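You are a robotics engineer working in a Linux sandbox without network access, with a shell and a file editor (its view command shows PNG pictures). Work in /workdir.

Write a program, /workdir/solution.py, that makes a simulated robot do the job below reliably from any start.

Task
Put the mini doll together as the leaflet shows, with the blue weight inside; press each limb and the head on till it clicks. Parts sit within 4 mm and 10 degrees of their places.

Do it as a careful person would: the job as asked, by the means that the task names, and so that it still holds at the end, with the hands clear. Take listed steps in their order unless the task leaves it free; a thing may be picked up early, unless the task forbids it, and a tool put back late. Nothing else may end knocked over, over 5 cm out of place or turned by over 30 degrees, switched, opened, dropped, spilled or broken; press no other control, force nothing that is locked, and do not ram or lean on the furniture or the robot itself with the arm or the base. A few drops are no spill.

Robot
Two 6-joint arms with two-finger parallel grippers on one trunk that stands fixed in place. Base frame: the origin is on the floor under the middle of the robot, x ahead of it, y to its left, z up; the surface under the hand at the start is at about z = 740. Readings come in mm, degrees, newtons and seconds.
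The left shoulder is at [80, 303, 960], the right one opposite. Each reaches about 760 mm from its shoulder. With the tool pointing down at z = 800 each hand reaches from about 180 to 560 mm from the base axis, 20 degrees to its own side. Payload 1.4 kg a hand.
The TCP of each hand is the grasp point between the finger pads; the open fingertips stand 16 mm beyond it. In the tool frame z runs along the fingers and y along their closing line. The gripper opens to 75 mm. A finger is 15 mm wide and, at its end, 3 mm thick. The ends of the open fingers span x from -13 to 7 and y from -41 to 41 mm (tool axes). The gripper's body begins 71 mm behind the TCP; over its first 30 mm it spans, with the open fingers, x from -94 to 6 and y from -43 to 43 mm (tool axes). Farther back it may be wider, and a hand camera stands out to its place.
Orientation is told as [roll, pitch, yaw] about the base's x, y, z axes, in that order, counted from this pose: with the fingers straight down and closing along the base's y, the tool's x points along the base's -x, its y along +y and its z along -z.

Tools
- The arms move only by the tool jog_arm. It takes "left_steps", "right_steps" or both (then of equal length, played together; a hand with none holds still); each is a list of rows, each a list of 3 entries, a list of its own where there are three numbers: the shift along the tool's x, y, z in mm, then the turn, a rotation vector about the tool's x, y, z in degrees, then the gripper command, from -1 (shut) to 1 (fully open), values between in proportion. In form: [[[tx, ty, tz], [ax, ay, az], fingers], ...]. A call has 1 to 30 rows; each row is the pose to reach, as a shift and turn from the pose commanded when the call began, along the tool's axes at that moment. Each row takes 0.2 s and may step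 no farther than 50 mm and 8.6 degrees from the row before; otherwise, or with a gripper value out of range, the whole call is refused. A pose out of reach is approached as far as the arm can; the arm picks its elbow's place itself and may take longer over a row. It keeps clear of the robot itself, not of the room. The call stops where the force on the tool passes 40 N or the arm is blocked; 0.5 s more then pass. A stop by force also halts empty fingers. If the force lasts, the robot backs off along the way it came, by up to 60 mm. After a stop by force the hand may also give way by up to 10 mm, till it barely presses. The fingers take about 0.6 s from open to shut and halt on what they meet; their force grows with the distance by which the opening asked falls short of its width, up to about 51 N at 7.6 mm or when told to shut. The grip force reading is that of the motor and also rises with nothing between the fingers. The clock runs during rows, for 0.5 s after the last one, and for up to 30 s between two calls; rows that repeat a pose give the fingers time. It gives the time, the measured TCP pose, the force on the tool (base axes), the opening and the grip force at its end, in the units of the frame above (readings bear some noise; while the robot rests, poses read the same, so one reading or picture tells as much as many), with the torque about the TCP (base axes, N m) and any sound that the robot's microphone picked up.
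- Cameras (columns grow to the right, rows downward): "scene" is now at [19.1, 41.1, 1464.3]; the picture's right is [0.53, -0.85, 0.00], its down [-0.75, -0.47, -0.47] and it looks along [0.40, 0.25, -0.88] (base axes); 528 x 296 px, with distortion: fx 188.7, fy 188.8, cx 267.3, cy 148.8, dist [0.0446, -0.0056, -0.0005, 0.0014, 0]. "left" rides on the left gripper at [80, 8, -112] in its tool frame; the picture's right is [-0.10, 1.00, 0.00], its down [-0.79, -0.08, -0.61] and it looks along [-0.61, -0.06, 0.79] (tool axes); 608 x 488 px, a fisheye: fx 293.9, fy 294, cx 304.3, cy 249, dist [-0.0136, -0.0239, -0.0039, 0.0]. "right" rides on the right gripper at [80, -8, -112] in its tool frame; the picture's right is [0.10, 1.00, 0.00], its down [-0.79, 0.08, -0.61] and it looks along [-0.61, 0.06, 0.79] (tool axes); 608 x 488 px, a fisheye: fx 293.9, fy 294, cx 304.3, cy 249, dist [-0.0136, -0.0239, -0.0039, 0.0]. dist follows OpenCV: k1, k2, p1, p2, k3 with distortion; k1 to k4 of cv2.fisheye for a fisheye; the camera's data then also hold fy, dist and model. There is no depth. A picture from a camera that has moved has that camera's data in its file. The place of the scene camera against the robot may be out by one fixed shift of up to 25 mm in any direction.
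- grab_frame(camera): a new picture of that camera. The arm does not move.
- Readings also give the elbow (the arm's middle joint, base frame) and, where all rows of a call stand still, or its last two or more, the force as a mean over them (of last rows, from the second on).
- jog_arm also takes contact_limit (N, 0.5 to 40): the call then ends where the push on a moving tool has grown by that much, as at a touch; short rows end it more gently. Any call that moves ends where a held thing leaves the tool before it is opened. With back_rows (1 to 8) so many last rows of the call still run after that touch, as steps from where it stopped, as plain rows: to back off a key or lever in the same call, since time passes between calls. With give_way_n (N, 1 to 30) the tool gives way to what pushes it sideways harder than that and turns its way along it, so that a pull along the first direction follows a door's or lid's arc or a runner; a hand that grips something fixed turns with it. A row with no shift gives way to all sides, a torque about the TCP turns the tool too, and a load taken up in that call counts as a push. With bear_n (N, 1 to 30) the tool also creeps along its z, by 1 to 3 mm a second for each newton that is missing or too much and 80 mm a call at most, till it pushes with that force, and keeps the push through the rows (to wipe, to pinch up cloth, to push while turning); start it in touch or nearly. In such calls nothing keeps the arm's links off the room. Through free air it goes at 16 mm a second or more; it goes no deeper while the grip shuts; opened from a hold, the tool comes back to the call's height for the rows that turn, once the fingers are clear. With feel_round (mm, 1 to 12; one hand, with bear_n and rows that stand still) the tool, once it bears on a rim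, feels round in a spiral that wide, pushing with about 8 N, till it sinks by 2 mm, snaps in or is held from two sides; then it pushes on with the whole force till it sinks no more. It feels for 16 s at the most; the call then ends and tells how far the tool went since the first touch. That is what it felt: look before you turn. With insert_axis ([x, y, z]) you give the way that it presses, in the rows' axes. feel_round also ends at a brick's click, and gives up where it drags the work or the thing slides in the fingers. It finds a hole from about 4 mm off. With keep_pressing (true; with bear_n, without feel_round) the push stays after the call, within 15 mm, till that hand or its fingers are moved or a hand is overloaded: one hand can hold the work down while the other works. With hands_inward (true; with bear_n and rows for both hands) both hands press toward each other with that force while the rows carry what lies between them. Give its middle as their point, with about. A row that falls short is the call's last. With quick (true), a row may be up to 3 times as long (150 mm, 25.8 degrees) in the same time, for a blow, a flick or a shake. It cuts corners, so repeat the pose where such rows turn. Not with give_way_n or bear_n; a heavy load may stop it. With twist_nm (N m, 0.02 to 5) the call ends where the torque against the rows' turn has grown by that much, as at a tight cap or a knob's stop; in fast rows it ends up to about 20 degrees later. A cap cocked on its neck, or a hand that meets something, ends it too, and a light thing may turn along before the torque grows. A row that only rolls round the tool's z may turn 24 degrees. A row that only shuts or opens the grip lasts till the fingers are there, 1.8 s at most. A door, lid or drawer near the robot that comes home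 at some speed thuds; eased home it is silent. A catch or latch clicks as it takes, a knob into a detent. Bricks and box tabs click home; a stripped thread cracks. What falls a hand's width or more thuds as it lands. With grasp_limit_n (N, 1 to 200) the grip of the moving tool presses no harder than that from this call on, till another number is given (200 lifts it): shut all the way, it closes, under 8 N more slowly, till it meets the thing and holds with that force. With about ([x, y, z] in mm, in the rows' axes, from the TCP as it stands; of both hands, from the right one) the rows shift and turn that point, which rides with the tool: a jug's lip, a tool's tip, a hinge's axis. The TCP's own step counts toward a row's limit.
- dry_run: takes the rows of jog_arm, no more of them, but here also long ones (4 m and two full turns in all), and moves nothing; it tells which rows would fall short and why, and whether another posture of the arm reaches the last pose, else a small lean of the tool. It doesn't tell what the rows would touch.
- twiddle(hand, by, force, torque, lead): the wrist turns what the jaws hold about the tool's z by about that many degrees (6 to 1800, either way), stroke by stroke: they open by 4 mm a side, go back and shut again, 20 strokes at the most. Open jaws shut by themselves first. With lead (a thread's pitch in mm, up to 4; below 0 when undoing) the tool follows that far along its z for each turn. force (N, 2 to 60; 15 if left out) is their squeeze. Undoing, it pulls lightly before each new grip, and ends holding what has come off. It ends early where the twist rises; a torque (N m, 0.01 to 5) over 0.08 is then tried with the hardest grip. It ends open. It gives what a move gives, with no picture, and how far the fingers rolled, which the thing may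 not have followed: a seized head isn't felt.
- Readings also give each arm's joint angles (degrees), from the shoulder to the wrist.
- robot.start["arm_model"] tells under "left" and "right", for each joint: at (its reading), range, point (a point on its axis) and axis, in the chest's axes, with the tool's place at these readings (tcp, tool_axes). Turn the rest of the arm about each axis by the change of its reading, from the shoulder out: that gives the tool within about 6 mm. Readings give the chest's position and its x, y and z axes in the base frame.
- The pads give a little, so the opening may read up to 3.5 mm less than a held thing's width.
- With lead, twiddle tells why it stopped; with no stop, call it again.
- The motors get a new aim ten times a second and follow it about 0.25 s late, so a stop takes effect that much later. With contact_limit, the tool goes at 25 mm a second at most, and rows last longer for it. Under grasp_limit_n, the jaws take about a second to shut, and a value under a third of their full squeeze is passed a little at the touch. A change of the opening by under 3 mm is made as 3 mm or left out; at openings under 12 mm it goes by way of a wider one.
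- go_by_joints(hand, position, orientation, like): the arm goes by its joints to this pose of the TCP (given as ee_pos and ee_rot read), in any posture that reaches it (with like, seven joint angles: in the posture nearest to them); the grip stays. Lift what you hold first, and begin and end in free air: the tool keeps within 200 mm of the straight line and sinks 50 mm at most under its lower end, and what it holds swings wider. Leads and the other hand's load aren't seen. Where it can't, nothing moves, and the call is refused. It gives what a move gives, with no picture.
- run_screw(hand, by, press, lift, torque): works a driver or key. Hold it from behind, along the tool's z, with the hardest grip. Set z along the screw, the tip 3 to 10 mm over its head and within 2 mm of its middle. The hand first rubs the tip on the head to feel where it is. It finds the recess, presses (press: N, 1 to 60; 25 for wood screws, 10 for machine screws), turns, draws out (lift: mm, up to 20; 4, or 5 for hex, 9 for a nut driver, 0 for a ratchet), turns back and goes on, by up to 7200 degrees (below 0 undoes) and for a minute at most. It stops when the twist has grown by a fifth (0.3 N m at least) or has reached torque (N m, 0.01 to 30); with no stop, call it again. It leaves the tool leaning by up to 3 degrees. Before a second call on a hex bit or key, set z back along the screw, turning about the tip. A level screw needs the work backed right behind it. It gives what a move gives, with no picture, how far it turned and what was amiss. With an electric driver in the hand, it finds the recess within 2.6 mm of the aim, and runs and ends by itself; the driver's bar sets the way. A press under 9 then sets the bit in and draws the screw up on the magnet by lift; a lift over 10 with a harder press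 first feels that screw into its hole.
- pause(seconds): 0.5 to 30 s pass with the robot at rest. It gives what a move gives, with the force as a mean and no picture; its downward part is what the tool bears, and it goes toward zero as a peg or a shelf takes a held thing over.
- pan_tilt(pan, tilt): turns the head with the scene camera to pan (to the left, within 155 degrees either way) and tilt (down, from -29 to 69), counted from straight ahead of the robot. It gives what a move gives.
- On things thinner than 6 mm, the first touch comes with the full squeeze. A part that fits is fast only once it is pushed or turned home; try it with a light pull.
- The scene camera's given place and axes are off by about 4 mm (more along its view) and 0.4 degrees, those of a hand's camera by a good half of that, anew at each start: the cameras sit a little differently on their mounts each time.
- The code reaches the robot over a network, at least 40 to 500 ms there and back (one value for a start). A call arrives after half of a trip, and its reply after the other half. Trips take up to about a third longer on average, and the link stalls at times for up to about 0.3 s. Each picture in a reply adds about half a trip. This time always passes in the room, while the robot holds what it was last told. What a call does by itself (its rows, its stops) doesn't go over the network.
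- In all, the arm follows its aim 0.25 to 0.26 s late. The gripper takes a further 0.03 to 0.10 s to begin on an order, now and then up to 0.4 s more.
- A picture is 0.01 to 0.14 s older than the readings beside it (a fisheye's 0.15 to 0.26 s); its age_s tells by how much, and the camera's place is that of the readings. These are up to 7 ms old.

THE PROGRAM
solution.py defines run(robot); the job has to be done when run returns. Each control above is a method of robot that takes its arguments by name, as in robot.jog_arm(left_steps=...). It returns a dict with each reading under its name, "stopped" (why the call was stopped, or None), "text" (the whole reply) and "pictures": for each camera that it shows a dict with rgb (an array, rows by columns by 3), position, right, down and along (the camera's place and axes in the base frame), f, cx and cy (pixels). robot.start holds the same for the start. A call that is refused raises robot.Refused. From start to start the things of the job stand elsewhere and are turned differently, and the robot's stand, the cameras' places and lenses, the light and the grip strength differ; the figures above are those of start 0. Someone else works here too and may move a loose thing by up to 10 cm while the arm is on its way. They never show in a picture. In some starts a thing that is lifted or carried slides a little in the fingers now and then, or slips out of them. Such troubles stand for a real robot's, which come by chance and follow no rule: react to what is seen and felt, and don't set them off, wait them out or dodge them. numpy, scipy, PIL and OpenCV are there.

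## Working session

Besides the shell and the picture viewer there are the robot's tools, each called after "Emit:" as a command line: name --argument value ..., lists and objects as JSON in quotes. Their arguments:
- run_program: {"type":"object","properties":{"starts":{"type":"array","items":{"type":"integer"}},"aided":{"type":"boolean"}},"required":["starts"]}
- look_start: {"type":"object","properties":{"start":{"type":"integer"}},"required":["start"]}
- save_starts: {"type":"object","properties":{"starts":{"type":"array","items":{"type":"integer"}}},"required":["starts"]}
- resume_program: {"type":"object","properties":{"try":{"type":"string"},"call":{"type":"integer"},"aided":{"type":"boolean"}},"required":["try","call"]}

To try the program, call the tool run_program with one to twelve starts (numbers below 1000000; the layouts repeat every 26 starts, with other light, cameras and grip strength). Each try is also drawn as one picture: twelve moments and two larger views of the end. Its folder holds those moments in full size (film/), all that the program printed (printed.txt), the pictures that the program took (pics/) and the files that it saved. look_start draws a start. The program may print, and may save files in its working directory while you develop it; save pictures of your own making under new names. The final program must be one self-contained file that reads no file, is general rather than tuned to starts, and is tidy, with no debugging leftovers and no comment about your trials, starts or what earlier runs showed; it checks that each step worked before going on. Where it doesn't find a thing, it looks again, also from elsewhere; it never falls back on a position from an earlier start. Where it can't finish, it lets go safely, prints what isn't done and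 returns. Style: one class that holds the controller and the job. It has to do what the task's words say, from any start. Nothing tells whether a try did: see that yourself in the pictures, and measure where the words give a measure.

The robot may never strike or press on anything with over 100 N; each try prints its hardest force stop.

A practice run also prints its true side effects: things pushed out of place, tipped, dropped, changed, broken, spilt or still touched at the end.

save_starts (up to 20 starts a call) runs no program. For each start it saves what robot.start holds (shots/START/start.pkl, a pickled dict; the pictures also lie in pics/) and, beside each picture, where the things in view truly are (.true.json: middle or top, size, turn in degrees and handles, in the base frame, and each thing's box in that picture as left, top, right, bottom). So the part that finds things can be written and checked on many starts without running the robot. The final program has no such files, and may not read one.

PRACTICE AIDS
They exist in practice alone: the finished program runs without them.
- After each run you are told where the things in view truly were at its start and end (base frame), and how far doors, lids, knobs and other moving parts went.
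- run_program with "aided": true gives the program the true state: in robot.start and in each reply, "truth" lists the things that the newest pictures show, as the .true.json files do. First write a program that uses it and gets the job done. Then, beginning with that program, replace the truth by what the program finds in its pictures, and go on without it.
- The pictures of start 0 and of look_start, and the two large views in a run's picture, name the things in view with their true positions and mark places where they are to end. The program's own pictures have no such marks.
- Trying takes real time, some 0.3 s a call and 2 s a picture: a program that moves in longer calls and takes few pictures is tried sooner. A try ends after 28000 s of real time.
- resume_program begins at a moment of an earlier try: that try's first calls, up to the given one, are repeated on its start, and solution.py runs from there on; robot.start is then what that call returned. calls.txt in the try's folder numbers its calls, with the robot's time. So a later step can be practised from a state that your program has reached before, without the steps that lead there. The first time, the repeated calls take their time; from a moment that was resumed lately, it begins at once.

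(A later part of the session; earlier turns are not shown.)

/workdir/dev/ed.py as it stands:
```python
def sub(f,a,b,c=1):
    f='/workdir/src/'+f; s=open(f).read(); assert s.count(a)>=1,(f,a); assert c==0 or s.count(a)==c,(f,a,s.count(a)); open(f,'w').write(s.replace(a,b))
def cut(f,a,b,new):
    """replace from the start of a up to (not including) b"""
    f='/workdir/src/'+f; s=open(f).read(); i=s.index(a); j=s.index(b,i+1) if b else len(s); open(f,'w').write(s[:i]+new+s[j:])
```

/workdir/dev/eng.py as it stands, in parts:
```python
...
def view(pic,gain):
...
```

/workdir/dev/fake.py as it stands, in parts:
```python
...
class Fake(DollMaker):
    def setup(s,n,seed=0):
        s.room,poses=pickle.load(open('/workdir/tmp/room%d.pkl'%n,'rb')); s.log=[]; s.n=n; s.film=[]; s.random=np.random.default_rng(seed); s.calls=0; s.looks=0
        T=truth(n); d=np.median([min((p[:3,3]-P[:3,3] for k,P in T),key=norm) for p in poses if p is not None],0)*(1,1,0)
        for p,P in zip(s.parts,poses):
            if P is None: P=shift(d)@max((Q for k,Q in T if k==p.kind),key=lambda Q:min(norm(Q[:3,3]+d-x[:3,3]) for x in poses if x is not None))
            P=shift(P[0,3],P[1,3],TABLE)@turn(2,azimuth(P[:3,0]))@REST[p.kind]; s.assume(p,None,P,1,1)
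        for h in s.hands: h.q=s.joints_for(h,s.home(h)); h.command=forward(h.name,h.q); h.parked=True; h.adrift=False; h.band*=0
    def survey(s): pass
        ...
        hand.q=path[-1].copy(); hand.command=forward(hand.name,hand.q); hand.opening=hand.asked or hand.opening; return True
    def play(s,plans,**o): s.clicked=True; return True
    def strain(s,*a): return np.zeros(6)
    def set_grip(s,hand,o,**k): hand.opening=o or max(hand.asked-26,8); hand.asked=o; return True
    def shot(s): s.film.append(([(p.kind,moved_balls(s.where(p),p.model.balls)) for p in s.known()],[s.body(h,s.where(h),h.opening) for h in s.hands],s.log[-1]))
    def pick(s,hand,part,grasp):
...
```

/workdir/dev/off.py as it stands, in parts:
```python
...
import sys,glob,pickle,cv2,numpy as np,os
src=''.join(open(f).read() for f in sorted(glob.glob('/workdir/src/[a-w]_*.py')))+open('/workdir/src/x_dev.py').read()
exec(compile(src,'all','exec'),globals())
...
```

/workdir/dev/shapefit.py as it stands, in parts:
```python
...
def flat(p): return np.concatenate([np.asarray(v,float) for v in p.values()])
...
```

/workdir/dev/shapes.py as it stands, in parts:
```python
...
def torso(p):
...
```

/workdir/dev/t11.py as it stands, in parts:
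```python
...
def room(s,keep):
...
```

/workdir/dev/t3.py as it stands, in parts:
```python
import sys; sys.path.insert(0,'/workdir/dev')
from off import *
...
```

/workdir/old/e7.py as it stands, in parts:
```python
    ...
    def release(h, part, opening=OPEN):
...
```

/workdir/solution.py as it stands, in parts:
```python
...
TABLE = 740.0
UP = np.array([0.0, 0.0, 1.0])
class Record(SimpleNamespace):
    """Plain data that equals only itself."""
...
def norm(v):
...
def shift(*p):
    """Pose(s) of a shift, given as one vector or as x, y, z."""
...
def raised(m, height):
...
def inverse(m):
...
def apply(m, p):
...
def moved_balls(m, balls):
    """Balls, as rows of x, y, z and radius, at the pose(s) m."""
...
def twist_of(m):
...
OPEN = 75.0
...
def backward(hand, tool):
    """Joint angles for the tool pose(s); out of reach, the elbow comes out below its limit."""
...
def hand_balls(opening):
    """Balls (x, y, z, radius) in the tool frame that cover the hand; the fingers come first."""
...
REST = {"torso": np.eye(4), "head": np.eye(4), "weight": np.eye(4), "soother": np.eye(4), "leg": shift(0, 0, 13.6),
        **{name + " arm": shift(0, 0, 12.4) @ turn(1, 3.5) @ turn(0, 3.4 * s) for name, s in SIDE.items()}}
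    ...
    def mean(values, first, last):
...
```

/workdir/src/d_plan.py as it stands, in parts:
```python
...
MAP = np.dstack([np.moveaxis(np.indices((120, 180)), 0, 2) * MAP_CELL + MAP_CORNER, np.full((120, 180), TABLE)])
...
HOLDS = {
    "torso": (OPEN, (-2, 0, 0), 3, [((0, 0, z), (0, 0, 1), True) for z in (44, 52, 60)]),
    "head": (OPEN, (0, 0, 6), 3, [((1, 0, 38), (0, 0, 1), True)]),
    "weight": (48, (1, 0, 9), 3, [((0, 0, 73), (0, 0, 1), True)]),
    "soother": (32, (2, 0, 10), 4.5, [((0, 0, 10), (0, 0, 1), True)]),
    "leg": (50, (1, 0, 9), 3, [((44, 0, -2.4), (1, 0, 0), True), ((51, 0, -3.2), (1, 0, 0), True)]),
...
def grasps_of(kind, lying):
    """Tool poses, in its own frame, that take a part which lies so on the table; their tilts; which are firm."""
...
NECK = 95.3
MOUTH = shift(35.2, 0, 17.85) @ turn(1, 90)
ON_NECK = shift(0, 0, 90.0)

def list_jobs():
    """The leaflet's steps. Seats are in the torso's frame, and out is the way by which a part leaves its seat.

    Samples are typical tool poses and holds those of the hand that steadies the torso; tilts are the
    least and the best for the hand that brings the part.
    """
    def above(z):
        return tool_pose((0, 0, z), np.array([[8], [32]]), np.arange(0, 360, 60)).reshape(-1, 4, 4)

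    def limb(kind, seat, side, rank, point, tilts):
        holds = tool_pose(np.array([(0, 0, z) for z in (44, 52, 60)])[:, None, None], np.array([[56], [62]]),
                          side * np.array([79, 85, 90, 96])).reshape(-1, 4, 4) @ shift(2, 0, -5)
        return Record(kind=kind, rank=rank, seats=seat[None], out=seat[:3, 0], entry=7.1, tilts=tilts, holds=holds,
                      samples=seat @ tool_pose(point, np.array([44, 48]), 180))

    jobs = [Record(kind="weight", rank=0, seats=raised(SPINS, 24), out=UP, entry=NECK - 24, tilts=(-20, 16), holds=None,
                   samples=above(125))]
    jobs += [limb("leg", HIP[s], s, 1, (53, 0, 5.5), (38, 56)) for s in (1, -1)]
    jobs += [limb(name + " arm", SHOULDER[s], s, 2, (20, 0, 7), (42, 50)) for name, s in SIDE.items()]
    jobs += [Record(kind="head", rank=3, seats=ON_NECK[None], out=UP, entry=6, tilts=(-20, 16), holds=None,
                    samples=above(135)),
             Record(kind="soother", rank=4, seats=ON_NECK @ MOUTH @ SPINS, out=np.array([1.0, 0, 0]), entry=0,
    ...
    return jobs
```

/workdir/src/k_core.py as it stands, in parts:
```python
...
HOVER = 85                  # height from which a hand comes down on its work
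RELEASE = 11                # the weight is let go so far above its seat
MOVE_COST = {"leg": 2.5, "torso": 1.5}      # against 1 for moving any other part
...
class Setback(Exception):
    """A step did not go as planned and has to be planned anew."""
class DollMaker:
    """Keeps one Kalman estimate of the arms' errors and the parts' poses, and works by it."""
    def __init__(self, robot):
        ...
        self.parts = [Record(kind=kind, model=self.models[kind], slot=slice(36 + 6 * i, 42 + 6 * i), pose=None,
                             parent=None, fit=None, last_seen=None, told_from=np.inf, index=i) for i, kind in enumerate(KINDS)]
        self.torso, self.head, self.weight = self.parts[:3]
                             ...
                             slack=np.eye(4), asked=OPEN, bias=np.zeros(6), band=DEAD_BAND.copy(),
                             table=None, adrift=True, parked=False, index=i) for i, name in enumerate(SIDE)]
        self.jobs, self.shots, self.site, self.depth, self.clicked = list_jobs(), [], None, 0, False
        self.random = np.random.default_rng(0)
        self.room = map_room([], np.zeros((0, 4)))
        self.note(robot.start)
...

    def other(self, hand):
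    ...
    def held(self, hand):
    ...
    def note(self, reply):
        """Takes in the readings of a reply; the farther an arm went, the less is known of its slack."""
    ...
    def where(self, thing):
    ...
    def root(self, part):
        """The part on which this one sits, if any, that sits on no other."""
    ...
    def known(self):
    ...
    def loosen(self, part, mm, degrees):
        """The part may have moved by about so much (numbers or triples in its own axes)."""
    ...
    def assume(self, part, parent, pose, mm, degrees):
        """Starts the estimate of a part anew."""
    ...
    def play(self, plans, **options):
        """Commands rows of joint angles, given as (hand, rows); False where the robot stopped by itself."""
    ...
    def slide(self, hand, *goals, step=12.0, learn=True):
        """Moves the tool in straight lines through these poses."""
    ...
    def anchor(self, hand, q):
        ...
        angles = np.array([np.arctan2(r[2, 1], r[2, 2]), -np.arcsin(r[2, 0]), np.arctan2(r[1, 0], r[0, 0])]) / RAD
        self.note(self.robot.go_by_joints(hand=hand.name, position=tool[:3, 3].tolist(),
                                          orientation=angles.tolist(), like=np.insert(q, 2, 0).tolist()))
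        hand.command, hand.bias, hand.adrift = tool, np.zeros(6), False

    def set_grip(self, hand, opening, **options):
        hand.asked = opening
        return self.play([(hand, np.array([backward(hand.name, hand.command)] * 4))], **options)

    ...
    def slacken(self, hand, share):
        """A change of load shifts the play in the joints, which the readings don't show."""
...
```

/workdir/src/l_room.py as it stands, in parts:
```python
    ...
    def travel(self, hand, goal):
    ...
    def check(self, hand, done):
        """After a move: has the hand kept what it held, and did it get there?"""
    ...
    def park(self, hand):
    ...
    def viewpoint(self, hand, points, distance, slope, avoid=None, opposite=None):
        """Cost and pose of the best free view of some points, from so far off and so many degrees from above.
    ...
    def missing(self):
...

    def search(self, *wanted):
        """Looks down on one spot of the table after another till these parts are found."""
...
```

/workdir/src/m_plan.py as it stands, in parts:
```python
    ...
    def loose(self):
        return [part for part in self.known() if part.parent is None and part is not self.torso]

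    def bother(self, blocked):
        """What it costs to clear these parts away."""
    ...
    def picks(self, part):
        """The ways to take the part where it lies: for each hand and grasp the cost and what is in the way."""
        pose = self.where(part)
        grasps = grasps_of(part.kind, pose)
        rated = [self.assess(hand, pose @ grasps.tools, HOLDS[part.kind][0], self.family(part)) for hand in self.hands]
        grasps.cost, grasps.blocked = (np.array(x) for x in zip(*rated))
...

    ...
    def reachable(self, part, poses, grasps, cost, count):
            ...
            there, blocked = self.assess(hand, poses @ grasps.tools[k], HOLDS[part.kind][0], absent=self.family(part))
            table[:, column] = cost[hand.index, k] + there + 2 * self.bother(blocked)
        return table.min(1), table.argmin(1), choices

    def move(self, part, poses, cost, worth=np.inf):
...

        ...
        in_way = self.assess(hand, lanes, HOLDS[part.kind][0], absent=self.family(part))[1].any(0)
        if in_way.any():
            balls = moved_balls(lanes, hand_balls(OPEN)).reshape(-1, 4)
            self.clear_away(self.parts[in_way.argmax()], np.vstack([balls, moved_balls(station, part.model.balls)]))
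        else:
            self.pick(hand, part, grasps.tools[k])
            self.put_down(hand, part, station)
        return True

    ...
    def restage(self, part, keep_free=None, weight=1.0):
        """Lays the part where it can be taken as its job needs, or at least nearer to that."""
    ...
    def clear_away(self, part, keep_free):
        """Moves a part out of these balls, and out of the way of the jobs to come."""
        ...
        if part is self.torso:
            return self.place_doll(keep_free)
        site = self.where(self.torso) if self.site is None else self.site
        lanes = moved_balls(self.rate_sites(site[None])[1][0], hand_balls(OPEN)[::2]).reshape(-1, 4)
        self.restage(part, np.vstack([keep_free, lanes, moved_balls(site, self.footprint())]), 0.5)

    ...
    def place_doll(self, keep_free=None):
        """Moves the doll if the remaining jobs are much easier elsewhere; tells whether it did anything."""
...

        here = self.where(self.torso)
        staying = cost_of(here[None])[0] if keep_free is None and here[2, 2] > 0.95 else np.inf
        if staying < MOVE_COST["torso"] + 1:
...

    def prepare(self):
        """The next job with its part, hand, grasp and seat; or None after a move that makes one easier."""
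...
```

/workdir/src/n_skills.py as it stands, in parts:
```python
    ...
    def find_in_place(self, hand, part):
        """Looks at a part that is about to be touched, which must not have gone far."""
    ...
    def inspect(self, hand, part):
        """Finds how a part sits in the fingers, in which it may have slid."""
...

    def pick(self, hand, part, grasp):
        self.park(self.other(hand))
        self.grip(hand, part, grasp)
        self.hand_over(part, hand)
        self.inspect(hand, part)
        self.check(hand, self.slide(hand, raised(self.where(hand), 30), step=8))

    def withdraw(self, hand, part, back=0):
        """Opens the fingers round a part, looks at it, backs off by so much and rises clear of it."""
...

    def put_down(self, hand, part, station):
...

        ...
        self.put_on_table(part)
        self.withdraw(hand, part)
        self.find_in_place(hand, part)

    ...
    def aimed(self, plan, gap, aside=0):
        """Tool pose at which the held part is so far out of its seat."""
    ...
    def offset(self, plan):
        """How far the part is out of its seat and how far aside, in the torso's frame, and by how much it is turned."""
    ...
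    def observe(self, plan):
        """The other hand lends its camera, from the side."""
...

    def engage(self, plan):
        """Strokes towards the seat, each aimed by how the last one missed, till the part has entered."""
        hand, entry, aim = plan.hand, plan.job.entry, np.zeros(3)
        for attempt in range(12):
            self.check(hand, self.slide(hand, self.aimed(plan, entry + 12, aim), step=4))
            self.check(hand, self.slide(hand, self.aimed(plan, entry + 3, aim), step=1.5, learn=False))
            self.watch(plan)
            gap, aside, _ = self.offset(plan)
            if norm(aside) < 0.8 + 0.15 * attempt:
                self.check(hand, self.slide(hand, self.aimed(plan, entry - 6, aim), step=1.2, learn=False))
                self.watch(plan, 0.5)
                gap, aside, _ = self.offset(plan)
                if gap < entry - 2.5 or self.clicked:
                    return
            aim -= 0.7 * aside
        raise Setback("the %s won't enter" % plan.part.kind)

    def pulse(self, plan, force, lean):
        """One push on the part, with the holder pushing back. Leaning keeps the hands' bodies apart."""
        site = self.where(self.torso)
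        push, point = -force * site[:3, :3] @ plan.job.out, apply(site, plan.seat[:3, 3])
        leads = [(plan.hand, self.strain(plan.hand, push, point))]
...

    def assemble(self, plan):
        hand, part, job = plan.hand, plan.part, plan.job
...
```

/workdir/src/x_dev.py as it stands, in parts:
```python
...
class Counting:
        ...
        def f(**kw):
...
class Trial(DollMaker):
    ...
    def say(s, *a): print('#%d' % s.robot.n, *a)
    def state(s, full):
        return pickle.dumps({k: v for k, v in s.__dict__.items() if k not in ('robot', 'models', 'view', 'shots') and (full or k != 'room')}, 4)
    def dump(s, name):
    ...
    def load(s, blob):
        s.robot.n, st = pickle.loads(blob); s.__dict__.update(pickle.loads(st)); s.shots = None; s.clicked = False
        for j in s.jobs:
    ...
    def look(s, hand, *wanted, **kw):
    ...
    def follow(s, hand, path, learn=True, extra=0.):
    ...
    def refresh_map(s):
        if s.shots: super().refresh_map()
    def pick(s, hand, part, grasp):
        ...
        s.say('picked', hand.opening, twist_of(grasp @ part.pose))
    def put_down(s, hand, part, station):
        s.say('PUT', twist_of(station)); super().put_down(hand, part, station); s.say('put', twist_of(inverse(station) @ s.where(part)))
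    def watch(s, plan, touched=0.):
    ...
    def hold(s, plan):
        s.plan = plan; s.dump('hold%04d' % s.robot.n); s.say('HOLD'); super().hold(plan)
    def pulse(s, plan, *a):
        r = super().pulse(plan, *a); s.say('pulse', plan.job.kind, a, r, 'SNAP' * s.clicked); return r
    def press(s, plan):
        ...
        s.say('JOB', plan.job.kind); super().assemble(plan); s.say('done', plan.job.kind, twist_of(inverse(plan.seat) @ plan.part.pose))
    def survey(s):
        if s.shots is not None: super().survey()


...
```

View /workdir/tmp/a.png

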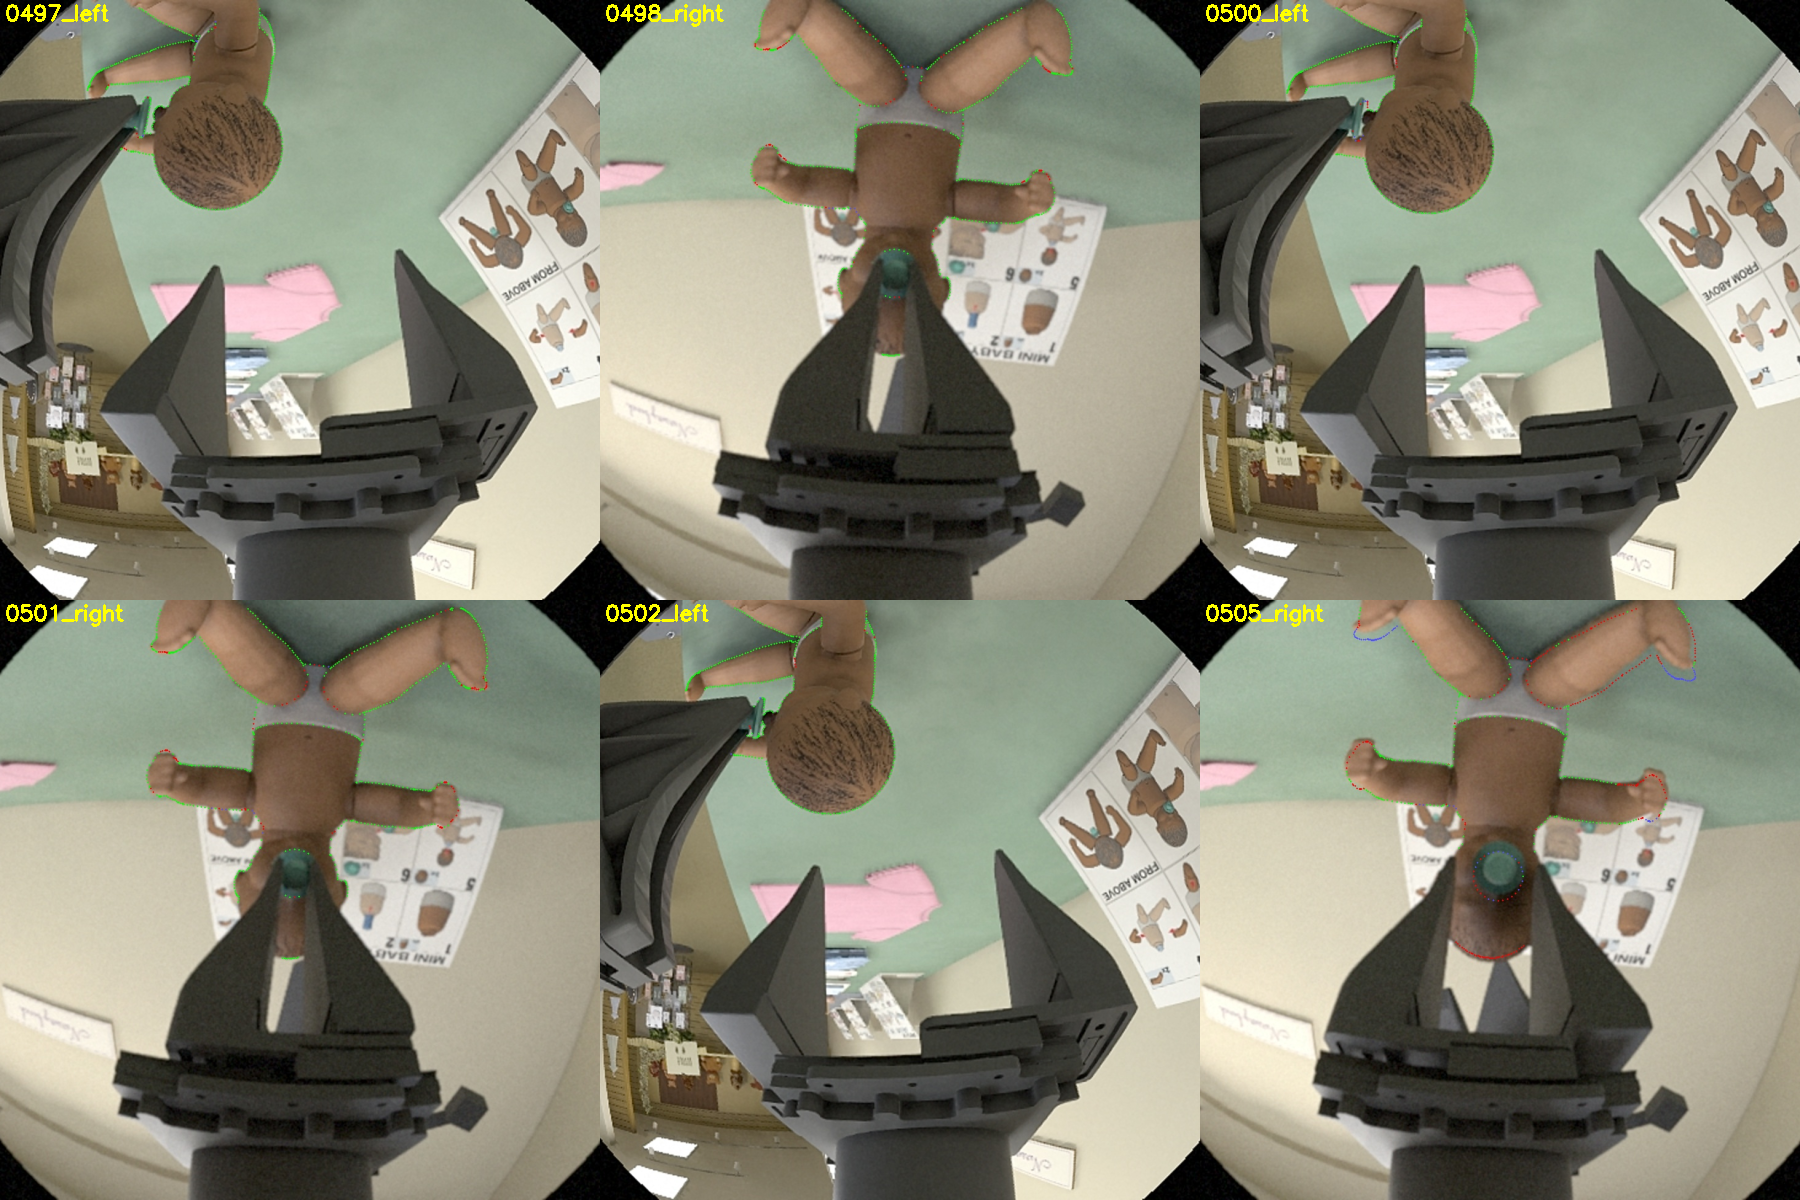

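```bash
cd /workdir; cat dev/off.py; cat > /tmp/e1.py <<'EOF'
import sys; sys.path.insert(0,'/workdir/dev')
from ed import *
sub('d_plan.py','MOUTH = shift(35.2, 0, 17.85)','MOUTH = shift(35.6, 0, 17.9)')
sub('d_plan.py','ON_NECK = shift(0, 0, 90.0)','ON_NECK = shift(0, 0, 88.0)')
sub('d_plan.py','out=UP, entry=6,','out=UP, entry=7.3,')
sub('k_core.py','table=None, adrift=True, parked=False, index=i)','table=None, adrift=True, parked=False, wide=OPEN, way_out=None, index=i)')
sub('k_core.py','''        hand.asked = opening
        return self.play(''','''        hand.asked, hand.wide = opening, opening or hand.asked or hand.wide
        return self.play(''')
cut('k_core.py','        self.note(self.robot.go_by_joints(','\n    def set_grip','''        try:
            self.note(self.robot.go_by_joints(hand=hand.name, position=tool[:3, 3].tolist(),
                                              orientation=angles.tolist(), like=np.insert(q, 2, 0).tolist()))
        except self.robot.Refused:
            return
        hand.command, hand.bias, hand.adrift = tool, np.zeros(6), False
''')
# held parts in the planner
sub('m_plan.py','''        return [part for part in self.known() if part.parent is None and part is not self.torso]
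''','''        return [part for part in self.known() if part.parent not in self.parts and part is not self.torso]

    def carried(self):
        return next((part for part in self.parts if part.parent in self.hands), None)
''')
sub('m_plan.py','''        pose = self.where(part)
        grasps = grasps_of(part.kind, pose)
        rated =''','''        if part.parent in self.hands:
            return Record(tools=inverse(part.pose)[None], firm=np.array([part.firm]),
                          cost=np.array([[0 if hand is part.parent else np.inf] for hand in self.hands]),
                          blocked=np.zeros((2, 1, len(self.parts)), bool))
        pose = self.where(part)
        grasps = grasps_of(part.kind, pose)
        rated =''')
sub('m_plan.py','''            table[:, column] = cost[hand.index, k] + there + 2 * self.bother(blocked)
''','''            table[:, column] = cost[hand.index, k] + there + (100 if part.parent else 2) * self.bother(blocked)
''')
sub('m_plan.py','''        if in_way.any():
            balls''','''        if in_way.any() and not part.parent:
            balls''')
sub('m_plan.py','''            self.pick(hand, part, grasps.tools[k])
''','''            part.firm = grasps.firm[k]
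            self.pick(hand, part, grasps.tools[k])
''')
sub('m_plan.py','''if keep_free is None and here[2, 2] > 0.95 else np.inf''','''if keep_free is None and here[2, 2] > 0.95 and not self.torso.parent else np.inf''')
cut('m_plan.py','    def prepare(self):',None,'''    def options(self, part, direct):
        """The best way to do each job that is due with this part, as it lies or after laying it elsewhere."""
        grasps = self.picks(part) if direct else grasps_of(part.kind, raised(REST[part.kind], TABLE))
        for job in self.jobs:
            if job.rank == self.jobs[0].rank and job.kind == part.kind:
                uses = self.uses(job, part, grasps)
                blocked = uses.blocked | (grasps.blocked if direct else False)
                cost = uses.cost + self.bother(blocked) + (grasps.cost if direct else MOVE_COST.get(part.kind, 1.0) + 0.7)
                cost += 0.2 * self.setbacks * self.random.random(cost.shape)
                h, k = np.unravel_index(cost.argmin(), cost.shape)
                yield Record(cost=cost[h, k], job=job, part=part, hand=self.hands[h], direct=direct,
                             grasp=grasps.tools[k], seat=job.seats[uses.seat[h, k]], blocked=blocked[h, k])

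    def prepare(self):
        """The next job with its part, hand, grasp and seat; or None after a move that makes one easier."""
        self.depth, load = 0, self.carried()
        self.refresh_map()
        if load and load is not self.torso:
            ready = [plan for plan in self.options(load, True) if plan.cost < np.inf and not plan.blocked.any()]
            if ready and self.setbacks < 3 and self.where(self.torso)[2, 2] > 0.95:
                return min(ready, key=lambda plan: plan.cost)
            return self.restage(load)
        if self.place_doll():
            return None
        due = {job.kind for job in self.jobs if job.rank == self.jobs[0].rank}
        plans = [plan for part in self.loose() if part.kind in due
                 for direct in (True, False) for plan in self.options(part, direct) if plan.cost < np.inf]
        if not plans:
            if not self.place_doll(moved_balls(self.where(self.torso), self.torso.model.balls)):
                raise Setback("no way to fit the %s" % self.jobs[0].kind)
            return None
        best = min(plans, key=lambda plan: plan.cost)
        if best.blocked.any():
            lanes = np.array([self.where(self.torso) @ best.seat] + [self.where(best.part)] * best.direct) @ best.grasp
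            return self.clear_away(self.parts[best.blocked.argmax()], moved_balls(lanes, hand_balls(OPEN)).reshape(-1, 4))
        return best if best.direct else self.restage(best.part)
''')
sub('m_plan.py','''            return self.place_doll(keep_free)
''','''            self.place_doll(keep_free)
            return
''')
sub('k_core.py',"        self.random = np.random.default_rng(0)\n        self.room","        self.random, self.setbacks = np.random.default_rng(0), 0\n        self.room")
sub('k_core.py',"told_from=np.inf, index=i) for","told_from=np.inf, firm=True, index=i) for")
sub('n_skills.py','''    def pick(self, hand, part, grasp):
        self.park(self.other(hand))
''','''    def pick(self, hand, part, grasp):
        self.park(self.other(hand))
        if part.parent is hand:
            return
''')
cut('n_skills.py','    def withdraw(self','    def put_down','''    def release(self, hand, part):
        """Opens the fingers round a part, which settles as they do, and looks at it."""
        self.set_grip(hand, HOLDS[part.kind][0])
        self.slacken(hand, 1)
        self.loosen(self.root(part), 1, 2)
        self.look(hand, part)

    def withdraw(self, hand, back=0):
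        """Backs off by so much and rises clear."""
        clear, hand.way_out = self.where(hand) @ shift(0, 0, -back), None
        self.slide(hand, clear, raised(clear, HOVER - back), step=8)

''')
sub('n_skills.py','''        self.withdraw(hand, part)
        self.find_in_place''','''        self.release(hand, part)
        self.withdraw(hand)
        self.find_in_place''')
cut('n_skills.py','    def engage(self','    def pulse','''    def engage(self, plan):
        """Strokes towards the seat, each aimed by how the last one missed, till the part has entered."""
        hand, entry, aim = plan.hand, plan.job.entry, np.zeros(3)
        magnet = plan.part is self.soother
        for attempt in range(12):
            self.check(hand, self.slide(hand, self.aimed(plan, entry + 12, aim), step=4))
            self.check(hand, self.slide(hand, self.aimed(plan, entry + 3, aim), step=1.5, learn=False))
            self.watch(plan)
            gap, aside, _ = self.offset(plan)
            if norm(aside) < (2 if magnet else 0.8) + 0.15 * attempt and not self.clicked:
                depth = 2 + 0.3 * attempt if magnet else 6
                self.check(hand, self.slide(hand, self.aimed(plan, entry - depth, aim), step=1.2, learn=False))
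                if not self.clicked:
                    self.watch(plan, 0.5)
                    gap, aside, _ = self.offset(plan)
            if self.clicked or (gap < entry - 2.5 and not magnet):
                return
            aim -= 0.6 * aside
        raise Setback("the %s won't enter" % plan.part.kind)

''')
cut('n_skills.py','    def assemble(self',None,'''    def seated(self, plan):
        """Whether the picture just taken, or one from elsewhere, shows the part at its place."""
        for slope in (None, 50, 25, 65, 40):
            if slope:
                self.loosen(self.torso, 1, 2)
                self.visit(apply(self.where(plan.part), plan.part.model.middle)[None], 170, slope, self.torso, plan.part)
            if self.torso.pose is None:
                return False
            if plan.part.fit and plan.part.fit.good:
                gap, aside, turned = self.offset(plan)
                if np.hypot(gap, norm(aside)) < 4 and turned < 10:
                    return True
        return False

    def assemble(self, plan):
        """Takes the part, brings it to its seat, makes it fast and lets go."""
        hand, part, job = plan.hand, plan.part, plan.job
        plan.holder, plan.watchers, part.firm = None, [hand], True
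        self.pick(hand, part, plan.grasp)
        self.travel(hand, raised(self.aimed(plan, job.entry + 45 - 25 * job.out[2]), 40 - 30 * job.out[2]))
        self.inspect(hand, part)
        self.find_in_place(hand, self.torso)
        self.check(hand, self.slide(hand, raised(self.aimed(plan, job.entry + 25), 12 - 12 * job.out[2]), step=8))
        self.observe(plan)
        self.watch(plan, 2)
        hand.way_out, self.clicked = self.where(self.torso)[:3, :3] @ job.out * (job.entry + 20), False
        self.engage(plan)
        if part is self.weight:
            self.slide(hand, self.aimed(plan, RELEASE), step=4, learn=False)
        elif not self.clicked:
            if job.holds is not None:
                self.hold(plan)
            self.press(plan)
        self.assume(part, self.torso, plan.seat, 1, 3)
        self.release(hand, part)
        seen = part.fit.good
        self.withdraw(hand, 0 if job.out[2] else 35)
        self.look(hand, self.torso, part)
        if plan.holder:
            self.park(hand)
            self.release(plan.holder, self.torso)
            self.withdraw(plan.holder)
        if not (seen or self.seated(plan)):
            self.forget(part)
            raise Setback("the %s is not at its place" % part.kind)
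        self.jobs.remove(job)
        self.done.append(plan)
''')
sub('k_core.py',"self.jobs, self.shots, self.site, self.depth, self.clicked = list_jobs(), [], None, 0, False","self.jobs, self.done, self.shots, self.site, self.depth, self.clicked = list_jobs(), [], [], None, 0, False")
cut('l_room.py','    def search(self',None,'''    def visit(self, points, distance, slope, *wanted, any_way=False):
        """Looks at some points with the free hand that has the better view."""
        views = [self.viewpoint(hand, points, distance, slope) + (hand,) for hand in self.hands if not self.held(hand)]
        _, tool, hand = min(views, key=lambda view: view[0] + 0.3 * view[2].parked)
        if tool is None:
            return False
        self.park(self.other(hand))
        self.travel(hand, tool)
        return self.look(hand, *wanted, any_way=any_way)

    def search(self, *wanted):
        """Looks down on one spot of the table after another till these parts are found."""
        spots = MAP[4::16, 4::16][self.room.flat[4::16, 4::16]]
        spots = spots[np.minimum(*(norm(spots[:, :2] - (60, y)) for y in (300, -300))) < 760]
        for slope, any_way in ((15, False), (35, True)):
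            lost = [part for part in wanted if part.pose is None]
            hints = [part.last_seen * (1, 1, 0) + (0, 0, TABLE) for part in lost if part.last_seen is not None]
            centre = np.mean(hints or [self.where(p)[:3, 3] for p in self.known()] or [(450, 0, TABLE)], 0)
            for spot in hints + sorted(spots, key=lambda s: norm(s - centre))[:6 if hints and not any_way else 16]:
                self.visit(spot[None], 290, slope, any_way=any_way or bool(hints))
                if all(part.pose is not None for part in wanted):
                    return True
        return False
''')
open('/workdir/src/o_run.py','w').write('''
    # ---------------------------------------------------------- the whole job

    def recover(self):
        """After a setback: draws a part back from its seat, lets go of whatever is not carried, and rises."""
        self.note(self.robot.pause(seconds=1))
        for hand in sorted(self.hands, key=lambda h: not self.held(h)):
            if self.held(hand) and hand.opening < 3:
                self.forget(self.held(hand))
            if hand.asked == 0 and not self.held(hand):
                self.play([(hand, np.linspace(backward(hand.name, hand.command), hand.q, 5))])
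                self.set_grip(hand, hand.wide)
            if hand.way_out is not None:
                self.slide(hand, shift(hand.way_out) @ self.where(hand), step=4)
            if self.where(hand)[2, 3] < TABLE + 2 * HOVER:
                self.withdraw(hand)
            hand.way_out = None
        if self.torso.pose is not None and not self.torso.parent:
            self.loosen(self.torso, 2, 4)

    def step(self):
        """Does the next thing that is to be done; tells whether more may follow."""
        if not self.shots:
            self.survey()
        if self.missing() and not self.search(*self.missing()):
            print("Not found:", ", ".join(part.kind for part in self.missing()))
            return False
        if self.jobs:
            plan = self.prepare()
            if plan:
                self.assemble(plan)
                self.setbacks = 0
            return True
        plan = self.done[-1]
        plan.part.fit = None
        if not self.seated(plan):
            self.jobs.append(self.done.pop().job)
            self.forget(plan.part)
        return bool(self.jobs)

    def finish(self):
        """Sets down what is still held and takes both hands clear."""
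        for _ in range(3):
            try:
                if self.carried():
                    self.restage(self.carried())
                for hand in sorted(self.hands, key=lambda h: -self.where(h)[2, 3]):
                    self.park(hand)
                return
            except (Setback, self.robot.Refused):
                self.recover()

    def run(self):
        for _ in range(60):
            try:
                if self.setbacks > 10 or not self.step():
                    break
            except (Setback, self.robot.Refused) as setback:
                print("Setback:", setback)
                self.setbacks += 1
                self.recover()
        self.finish()
        print("Not fitted: " + ", ".join(job.kind for job in self.jobs) if self.jobs else "The doll is put together.")


def run(robot):
    DollMaker(robot).run()
''')
sub('x_dev.py',"s.shots = None; s.clicked = False","s.shots = [None]; s.clicked = False")
sub('x_dev.py',"if s.shots: super().refresh_map()","if s.shots[0] is not None: super().refresh_map()")
sub('x_dev.py',"""    def survey(s):
        if s.shots is not None: super().survey()
""","""    def recover(s):
        import traceback; s.say('RECOVER', [(f.name, f.lineno) for f in traceback.extract_tb(sys.exc_info()[2])][2:]); super().recover()
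    def forget(s, part):
        s.say('FORGET', part.kind); super().forget(part)
    def accept(s, view, part, fit, anew):
        super().accept(view, part, fit, anew)
        if anew: s.say('FOUND', part.kind, twist_of(s.where(part)).round(), 'merit %.2f' % fit.merit)
""")
sub('x_dev.py',"if k not in ('robot', 'models', 'view', 'shots')","if k not in ('robot', 'models', 'view', 'shots', 'plan')")
EOF
python3 /tmp/e1.py && ./build.sh x_dev.py && python3 -c "import ast;ast.parse(open('solution.py').read())"
```

```text
"""offline access to logged states and pictures"""
import sys,glob,pickle,cv2,numpy as np,os
src=''.join(open(f).read() for f in sorted(glob.glob('/workdir/src/[a-w]_*.py')))+open('/workdir/src/x_dev.py').read()
exec(compile(src,'all','exec'),globals())
_M=None
def blank():
    global _M
    s=Trial.__new__(Trial); s.robot=Record(n=0)
    if _M is None: _M=build_models()
    s.models=_M; return s
def rundir(run): return glob.glob('/workdir/runs/%s*'%run)[0]
def state(run,name):
    s=blank(); f=glob.glob(rundir(run)+'/**/%s.pkl'%(name if isinstance(name,str) else '%04d'%name),recursive=True)[0]
    s.load(open(f,'rb').read()); return s
def pic(run,n):
    p=pickle.load(open(glob.glob(rundir(run)+'/**/%04d.pic'%n,recursive=True)[0],'rb')); p['rgb']=cv2.imdecode(p['rgb'],1); return p
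def both(run,n):
    s=state(run,n); p=pic(run,n); h=s.hands[p['hand']=='right']; v=make_view(p,h.table); v.hand=h; return s,v
def overlay(s,v,fits,k=3,reach=3):
    im=cv2.resize((255*(v.rgb/255.)**.7).astype(np.uint8),None,fx=k,fy=k,interpolation=cv2.INTER_CUBIC); pts=[]
    for p,pose in fits:
        l=outline(v,p.model,pose,s.surroundings(v,p))
        if len(l.point)<3: continue
        find_edges(v,l,reach); uvs=project(v,l.point); pts.append(uvs)
        for uv,q,o in zip(uvs,l.sure,l.offset):
            cv2.circle(im,tuple(np.round(uv*k+(k-1)/2).astype(int).tolist()),1,(80,80,255) if q<.3 else (0,255,0) if abs(o)<1 else (255,0,0),-1)
    if not pts: return cv2.resize(im,(600,600))[...,::-1].copy()
    pts=np.vstack(pts); c=(pts.min(0)+pts.max(0))/2; r=max((pts.max(0)-pts.min(0)).max()/2+12,30)
    return cv2.resize(cv2.getRectSubPix(im,(int(2*r*k),)*2,tuple((c*k).tolist())),(600,600),interpolation=cv2.INTER_AREA)[...,::-1].copy()
def sheet(ims,names=None,n=3,f='/workdir/tmp/a.png'):
    for im,t in zip(ims,names or []): cv2.putText(im,t,(5,20),0,.6,(0,255,255),2)
    while len(ims)%n: ims.append(ims[0]*0)
    cv2.imwrite(f,np.vstack([np.hstack(ims[i:i+n]) for i in range(0,len(ims),n)]))
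LAY=pickle.load(open('/workdir/tmp/layouts.pkl','rb'))
def truth(n): return [true_pose(t) for t in LAY[n%26] if 'shirt' not in t['name'] and 'leaf' not in t['name']]
def reading(name,q,opening=75.):
    tool=forward(name,q); r=tool@DOWN
    return {name+'_ee_pos':tool[:3,3],name+'_ee_rot':np.array([np.arctan2(r[2,1],r[2,2]),-np.arcsin(r[2,0]),np.arctan2(r[1,0],r[0,0])])/RAD,name+'_grip_width':opening,name+'_contact_force':[0,0,0]}
def survey_replies(n):
    d='/workdir/runs/%s_start%d'%('025' if n<12 else '026' if n<24 else '027',n); out=[]
    for f in sorted(glob.glob(d+'/dbg/*.pic')):
        st=pickle.loads(pickle.loads(open(f[:-4]+'.pkl','rb').read())[1]); p=pickle.load(open(f,'rb')); p['rgb']=cv2.imdecode(p['rgb'],1)
        r={'pictures':{p['hand']:p},'hand':p['hand'],'name':f[-8:-4],'mounts':[h.mount for h in st['hands']]}
        for h in st['hands']: r.update(reading(h.name,h.q,h.opening))
        out.append(r)
    return out
def maker(first,cls=None):
    """a DollMaker that starts at these readings"""
    blank(); globals()['build_models']=lambda:_M
    start=dict(first,pictures={})
    for name,m in zip(SIDE,first['mounts']):
        c=shift(first[name+'_ee_pos'])@turn(2,first[name+'_ee_rot'][2])@turn(1,first[name+'_ee_rot'][1])@turn(0,first[name+'_ee_rot'][0])@DOWN@m
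        start['pictures'][name]=dict(position=c[:3,3],along=c[:3,2],down=c[:3,1])
    return (cls or DollMaker)(Record(start=start))
```

```bash
cd /workdir/dev; python3 - <<'EOF'
s=open('fake.py').read()
s=s.replace("h.adrift=False; h.band*=0","h.adrift=False; h.band*=0; h.view=Record(focal=np.array([294., 294]), centre=np.array([304., 246]), lens=[0, -.0039, -.0239, -.0136, 1], green=np.zeros((488, 608)))")
s=s.replace("def play(s,plans,**o): s.clicked=True; return True","def play(s,plans,**o): s.clicked=True; return True\n    def watch(s,plan,t=0):\n        s.looks+=2\n        if plan.part is s.soother and s.offset(plan)[0]<1: s.clicked=True")
open('fake.py','w').write(s)
EOF
export OMP_NUM_THREADS=1 OPENBLAS_NUM_THREADS=1; time python3 fake.py 2>&1 | cut -c1-420
```

```text
 1   7s moves 4 left 0 | L:torso(24)>483,124,174 L:weight(16)*15 R:leg(48)*48 R:leg(32)>657,-23,-172 L:leg(48)*48 L:rarm(48)*44 R:larm(24)>515,21,-138 R:larm(48)*44 R:head(40)*39 L:soother(40)>527,-26,12 R:soother(-24)*66
 0   8s moves 4 left 0 | L:torso(24)>400,68,167 L:weight(16)*15 L:leg(48) CLOSE-13[l 16/17 room-13 soother36 arms418](np.int64(69), np.int64(56))*47 R:torso(24)>437,-17,-159 L:leg(24)>387,252,-168 R:leg(48)*48 L:rarm(48)*44 L:larm(40)>543,-42,-81 R:larm(48)*44 L:head(24)*24 L:soother(-24)*66
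 3   5s moves 3 left 4 | L:torso(24)>472,181,-179 L:weight(16)*15 L:leg(8)>337,169,-144 R:leg(48) CLOSE-12[r 20/21 room-12 leg66 arms180](np.int64(69), np.int64(51)) CLOSE-12[r 0/4 room-12 right arm109 arms180](np.int64(69), np.int64(78))*47 L:leg(16)>314,-128,45 L:leg(48)*47 R:larm(48) SETBACK no free way for the right hand
 2   8s moves 6 left 0 | L:torso(24)>500,177,178 L:weight(40)*40 L:leg(48)*47 R:soother(24)>415,68,17 L:leg(24)>550,93,-139 R:leg(48)*48 R:larm(24)>599,-87,-99 R:larm(48)*44 L:torso(24)>510,-8,-164 L:rarm(32)>610,108,122 L:rarm(48)*44 R:head(32)*32 R:soother(-24)*65
 5   3s moves 1 left 7 | R:torso(24)>404,45,-153 L:weight(16) SETBACK no free way for the left hand
 4   7s moves 4 left 0 | L:torso(24)>431,80,161 L:weight(40)*39 R:leg(48) CLOSE-28[r 10/13 room-28 torso90 arms194](np.int64(69), np.int64(78))*48 CLOSE-8[r 0/17 room-8 leg49 arms57](np.int64(40), np.int64(18)) L:leg(48)*47 L:head(24)>554,162,132 L:larm(40)>612,-50,-128 R:larm(48)*44 L:rarm(24)>550,313,177 L:rarm(48)*44 L:head(16)*16 L:soother(-32)*58
 7   4s moves 2 left 4 | L:torso(24)>515,62,-175 L:weight(64)>585,137,4 L:weight(24)*23 R:leg(48)*48 L:leg(48)*48 SETBACK no way to move the left arm
 6   8s moves 3 left 0 | R:torso(24)>395,-87,172 L:weight(24)*24 L:leg(48) CLOSE-28[l 6/9 room-28 leg52 arms268](np.int64(69), np.int64(56))*47 CLOSE-10[l 0/18 room-10 leg49 arms61](np.int64(18), np.int64(40)) R:torso(24)>421,107,170 R:leg(48) CLOSE-11[r 26/27 room-12 leg65 arms170](np.int64(71), np.int64(77)) CLOSE-28[r 4/12 room-28 leg79 arms182](np.int64(69), np.int64(78))*48 CLOSE-12[r 0/17 room-12 leg48 arms61](
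 8   5s moves 3 left 0 | L:torso(24)>476,159,174 L:weight(16)*16 R:leg(48)*48 L:leg(48)*47 L:rarm(48)*44 L:larm(40)>648,9,-128 R:larm(48)*44 R:head(32)>477,-29,172 L:head(16)*16 R:soother(-24)*66
10   5s moves 2 left 0 | R:torso(32)>459,114,179 L:weight(16)*15 R:leg(48)*48 L:leg(48)*47 R:larm(48)*44 L:rarm(32)>667,353,150 L:rarm(48)*44 L:head(40)*40 R:soother(-24)*66
 9   9s moves 12 left 3 | R:torso(24)>511,-105,-171 R:weight(16)*15 L:leg(48)*47 R:leg(40)*39 CLOSE-4[l 8/12 room104 weight36 arms6](np.int64(18), np.int64(22)) L:rarm(48)*44 L:torso(40)>545,140,-179 R:larm(32)>441,-6,1 R:larm(24)>437,0,9 L:larm(24)>449,0,-4 R:larm(24)>450,-2,44 L:larm(24)>448,0,51 R:larm(24)>447,4,1 R:larm(24)>452,5,-28 R:larm(24)>459,6,28 L:larm(24)>449,1,18 R:larm(24)>455,-15,32
11   5s moves 3 left 0 | L:torso(32)>538,66,-177 L:weight(24)*23 R:leg(48)*47 L:leg(48)*48 L:rarm(48)*44 L:torso(24)>509,100,-177 R:larm(48)>543,14,-118 R:larm(48)*44 R:head(40)*39 L:soother(-24)*65
12   6s moves 2 left 0 | L:torso(24)>451,119,-170 L:weight(16)*15 L:leg(48) CLOSE-7[l 21/23 room-7 leg37 arms420](np.int64(69), np.int64(78))*48 R:leg(48) CLOSE-2[r 20/21 room-3 leg63 arms121](np.int64(69), np.int64(78)) CLOSE-2[r 0/12 room-3 leg44 arms120](np.int64(69), np.int64(78))*48 L:rarm(48)*44 R:larm(24)>517,-63,-102 R:larm(48)*44 L:head(16) CLOSE-4[l 11/16 room-4 head56 arms431](np.int64(15), np.int64(42)) C
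13   9s moves 13 left 4 | L:torso(24)>530,177,178 L:weight(56)*55 L:leg(48)*48 R:leg(48)*47 R:larm(40)>450,4,-16 R:larm(24)>456,3,75 R:larm(24)>441,3,96 R:larm(24)>443,-6,0 R:larm(24)>450,-2,50 L:larm(24)>455,1,-27 R:larm(24)>452,7,27 R:larm(24)>442,-2,6 R:larm(24)>445,-5,19 R:larm(24)>445,-13,16 R:larm(24)>450,-16,21 R:larm(24)>452,-13,7
14   7s moves 6 left 0 | R:torso(24)>540,-141,-178 L:weight(64)>476,-67,-76 R:weight(24)*23 L:leg(48)*48 R:leg(48)*48 R:larm(48)>575,-235,-103 R:larm(48)*44 L:rarm(32)>612,128,105 L:rarm(48)*44 L:head(24)>478,66,-125 R:head(24)*23 R:soother(40)>530,-297,-40 R:soother(-24)*66
16   6s moves 2 left 0 | L:torso(24)>422,139,-152 L:weight(16)*15 L:leg(48) CLOSE-28[l 8/11 room-28 torso79 arms373](np.int64(69), np.int64(78))*48 CLOSE-18[l 0/17 room-18 leg49 arms61](np.int64(18), np.int64(40)) R:leg(48)*47 L:rarm(48)*44 L:larm(48)>547,96,-102 R:larm(48)*44 L:head(40)*40 R:soother(-24)*66
15   9s moves 12 left 3 | L:torso(16)>513,48,-166 L:weight(48)*48 L:leg(48)*47 L:leg(24)>521,175,-155 R:leg(48)*47 L:torso(24)>555,121,-179 L:rarm(16)>505,252,93 L:rarm(48)*44 R:larm(48)>441,9,-19 R:larm(24)>429,-1,16 R:larm(24)>439,-20,17 R:larm(24)>440,1,16 L:larm(24)>450,-2,-32 R:larm(24)>443,1,-2 L:larm(24)>447,-8,-19 L:larm(24)>450,5,-30
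18   6s moves 4 left 0 | L:torso(16)>500,127,-179 L:weight(24)*24 L:leg(48)*47 R:leg(48)*48 L:larm(40)>460,-117,-104 R:larm(48)*44 L:rarm(24)>571,282,-175 L:rarm(48)*44 R:head(24)>474,-44,121 L:head(16)*16 L:soother(-24)*66
17  10s moves 13 left 4 | L:torso(24)>483,38,160 L:torso(24)>515,-4,179 L:weight(56)*56 R:leg(48)*48 L:torso(24)>531,176,175 L:leg(48)*47 R:head(24)>563,-33,120 R:larm(40)>438,12,-21 L:larm(24)>452,-5,-34 L:larm(24)>442,-15,-7 L:larm(24)>442,-10,-37 R:larm(24)>442,-14,-29 R:larm(24)>439,10,-4 R:larm(24)>440,3,-26 L:larm(24)>449,-4,-12 L:larm(24)>456,-19,-45
19   4s moves 3 left 0 | L:torso(32)>559,53,178 L:weight(32)*31 L:leg(48)*48 L:leg(24)>470,275,-141 R:leg(48)*48 L:rarm(48)*44 R:larm(32)>556,-63,-130 R:larm(48)*44 R:head(48)*47 R:soother(-24)*66
21   4s moves 3 left 0 | L:weight(16)*15 L:leg(48)*48 R:leg(48)*48 R:larm(48)>650,-51,-120 R:larm(48)*44 L:rarm(48)>635,177,114 L:rarm(48)*44 R:head(40)*40 R:soother(48)>460,-60,-1 R:soother(-24)*66
20  13s moves 12 left 3 | L:torso(24)>452,206,-164 L:weight(16)*16 R:leg(48)*47 L:leg(40) CLOSE-14[l 30/33 room-13 leg82 arms483](np.int64(69), np.int64(78))*40 CLOSE-1[r 9/11 room93 weight34 arms9](np.int64(40), np.int64(0)) L:rarm(48)*44 R:larm(24)>410,1,-96 L:larm(24)>417,0,-67 L:larm(24)>429,12,-113 L:larm(24)>422,-4,-45 R:larm(24)>420,-4,99 R:larm(24)>407,6,84 R:larm(24)>418,0,-11 L:larm(24)>417,-2,-71 L:larm(24
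22   8s moves 5 left 0 | R:torso(24)>510,-192,-179 L:weight(56)*56 R:leg(48)*48 L:leg(48)*48 R:torso(24)>499,-8,178 L:rarm(48)*44 R:larm(32)>594,-72,-112 R:larm(48)*44 L:head(24)>551,139,84 L:head(32)*32 L:soother(40)>565,110,-73 L:soother(-24)*66
23   5s moves 1 left 4 | L:torso(24)>471,18,-167 L:weight(-16)*-16 R:leg(48)*47 L:leg(48) CLOSE3[l 17/19 room3 leg63 arms490](np.int64(69), np.int64(64)) CLOSE3[l 29/32 room3 leg92 arms321](np.int64(69), np.int64(78))*47 L:larm(32) SETBACK no free way for the left hand
24   4s moves 1 left 0 | L:torso(8)>439,146,-177 L:weight(16)*16 R:leg(48) CLOSE1[r 5/7 room1 torso90 arms219](np.int64(69), np.int64(78))*48 L:leg(48) CLOSE-7[l 4/6 room-8 leg77 arms469](np.int64(69), np.int64(56))*47 R:larm(48)*44 L:rarm(48)*44 L:head(16)*16 L:soother(-24)*65
25   5s moves 2 left 0 | R:torso(24)>471,-202,179 L:weight(48)*48 L:leg(48)*48 R:leg(48)*48 L:rarm(48)*44 R:larm(24)>592,-48,-95 R:larm(48)*44 R:head(40)*39 L:soother(-24)*65
real	1m27.498s
user	2m48.765s
sys	0m0.865s
```

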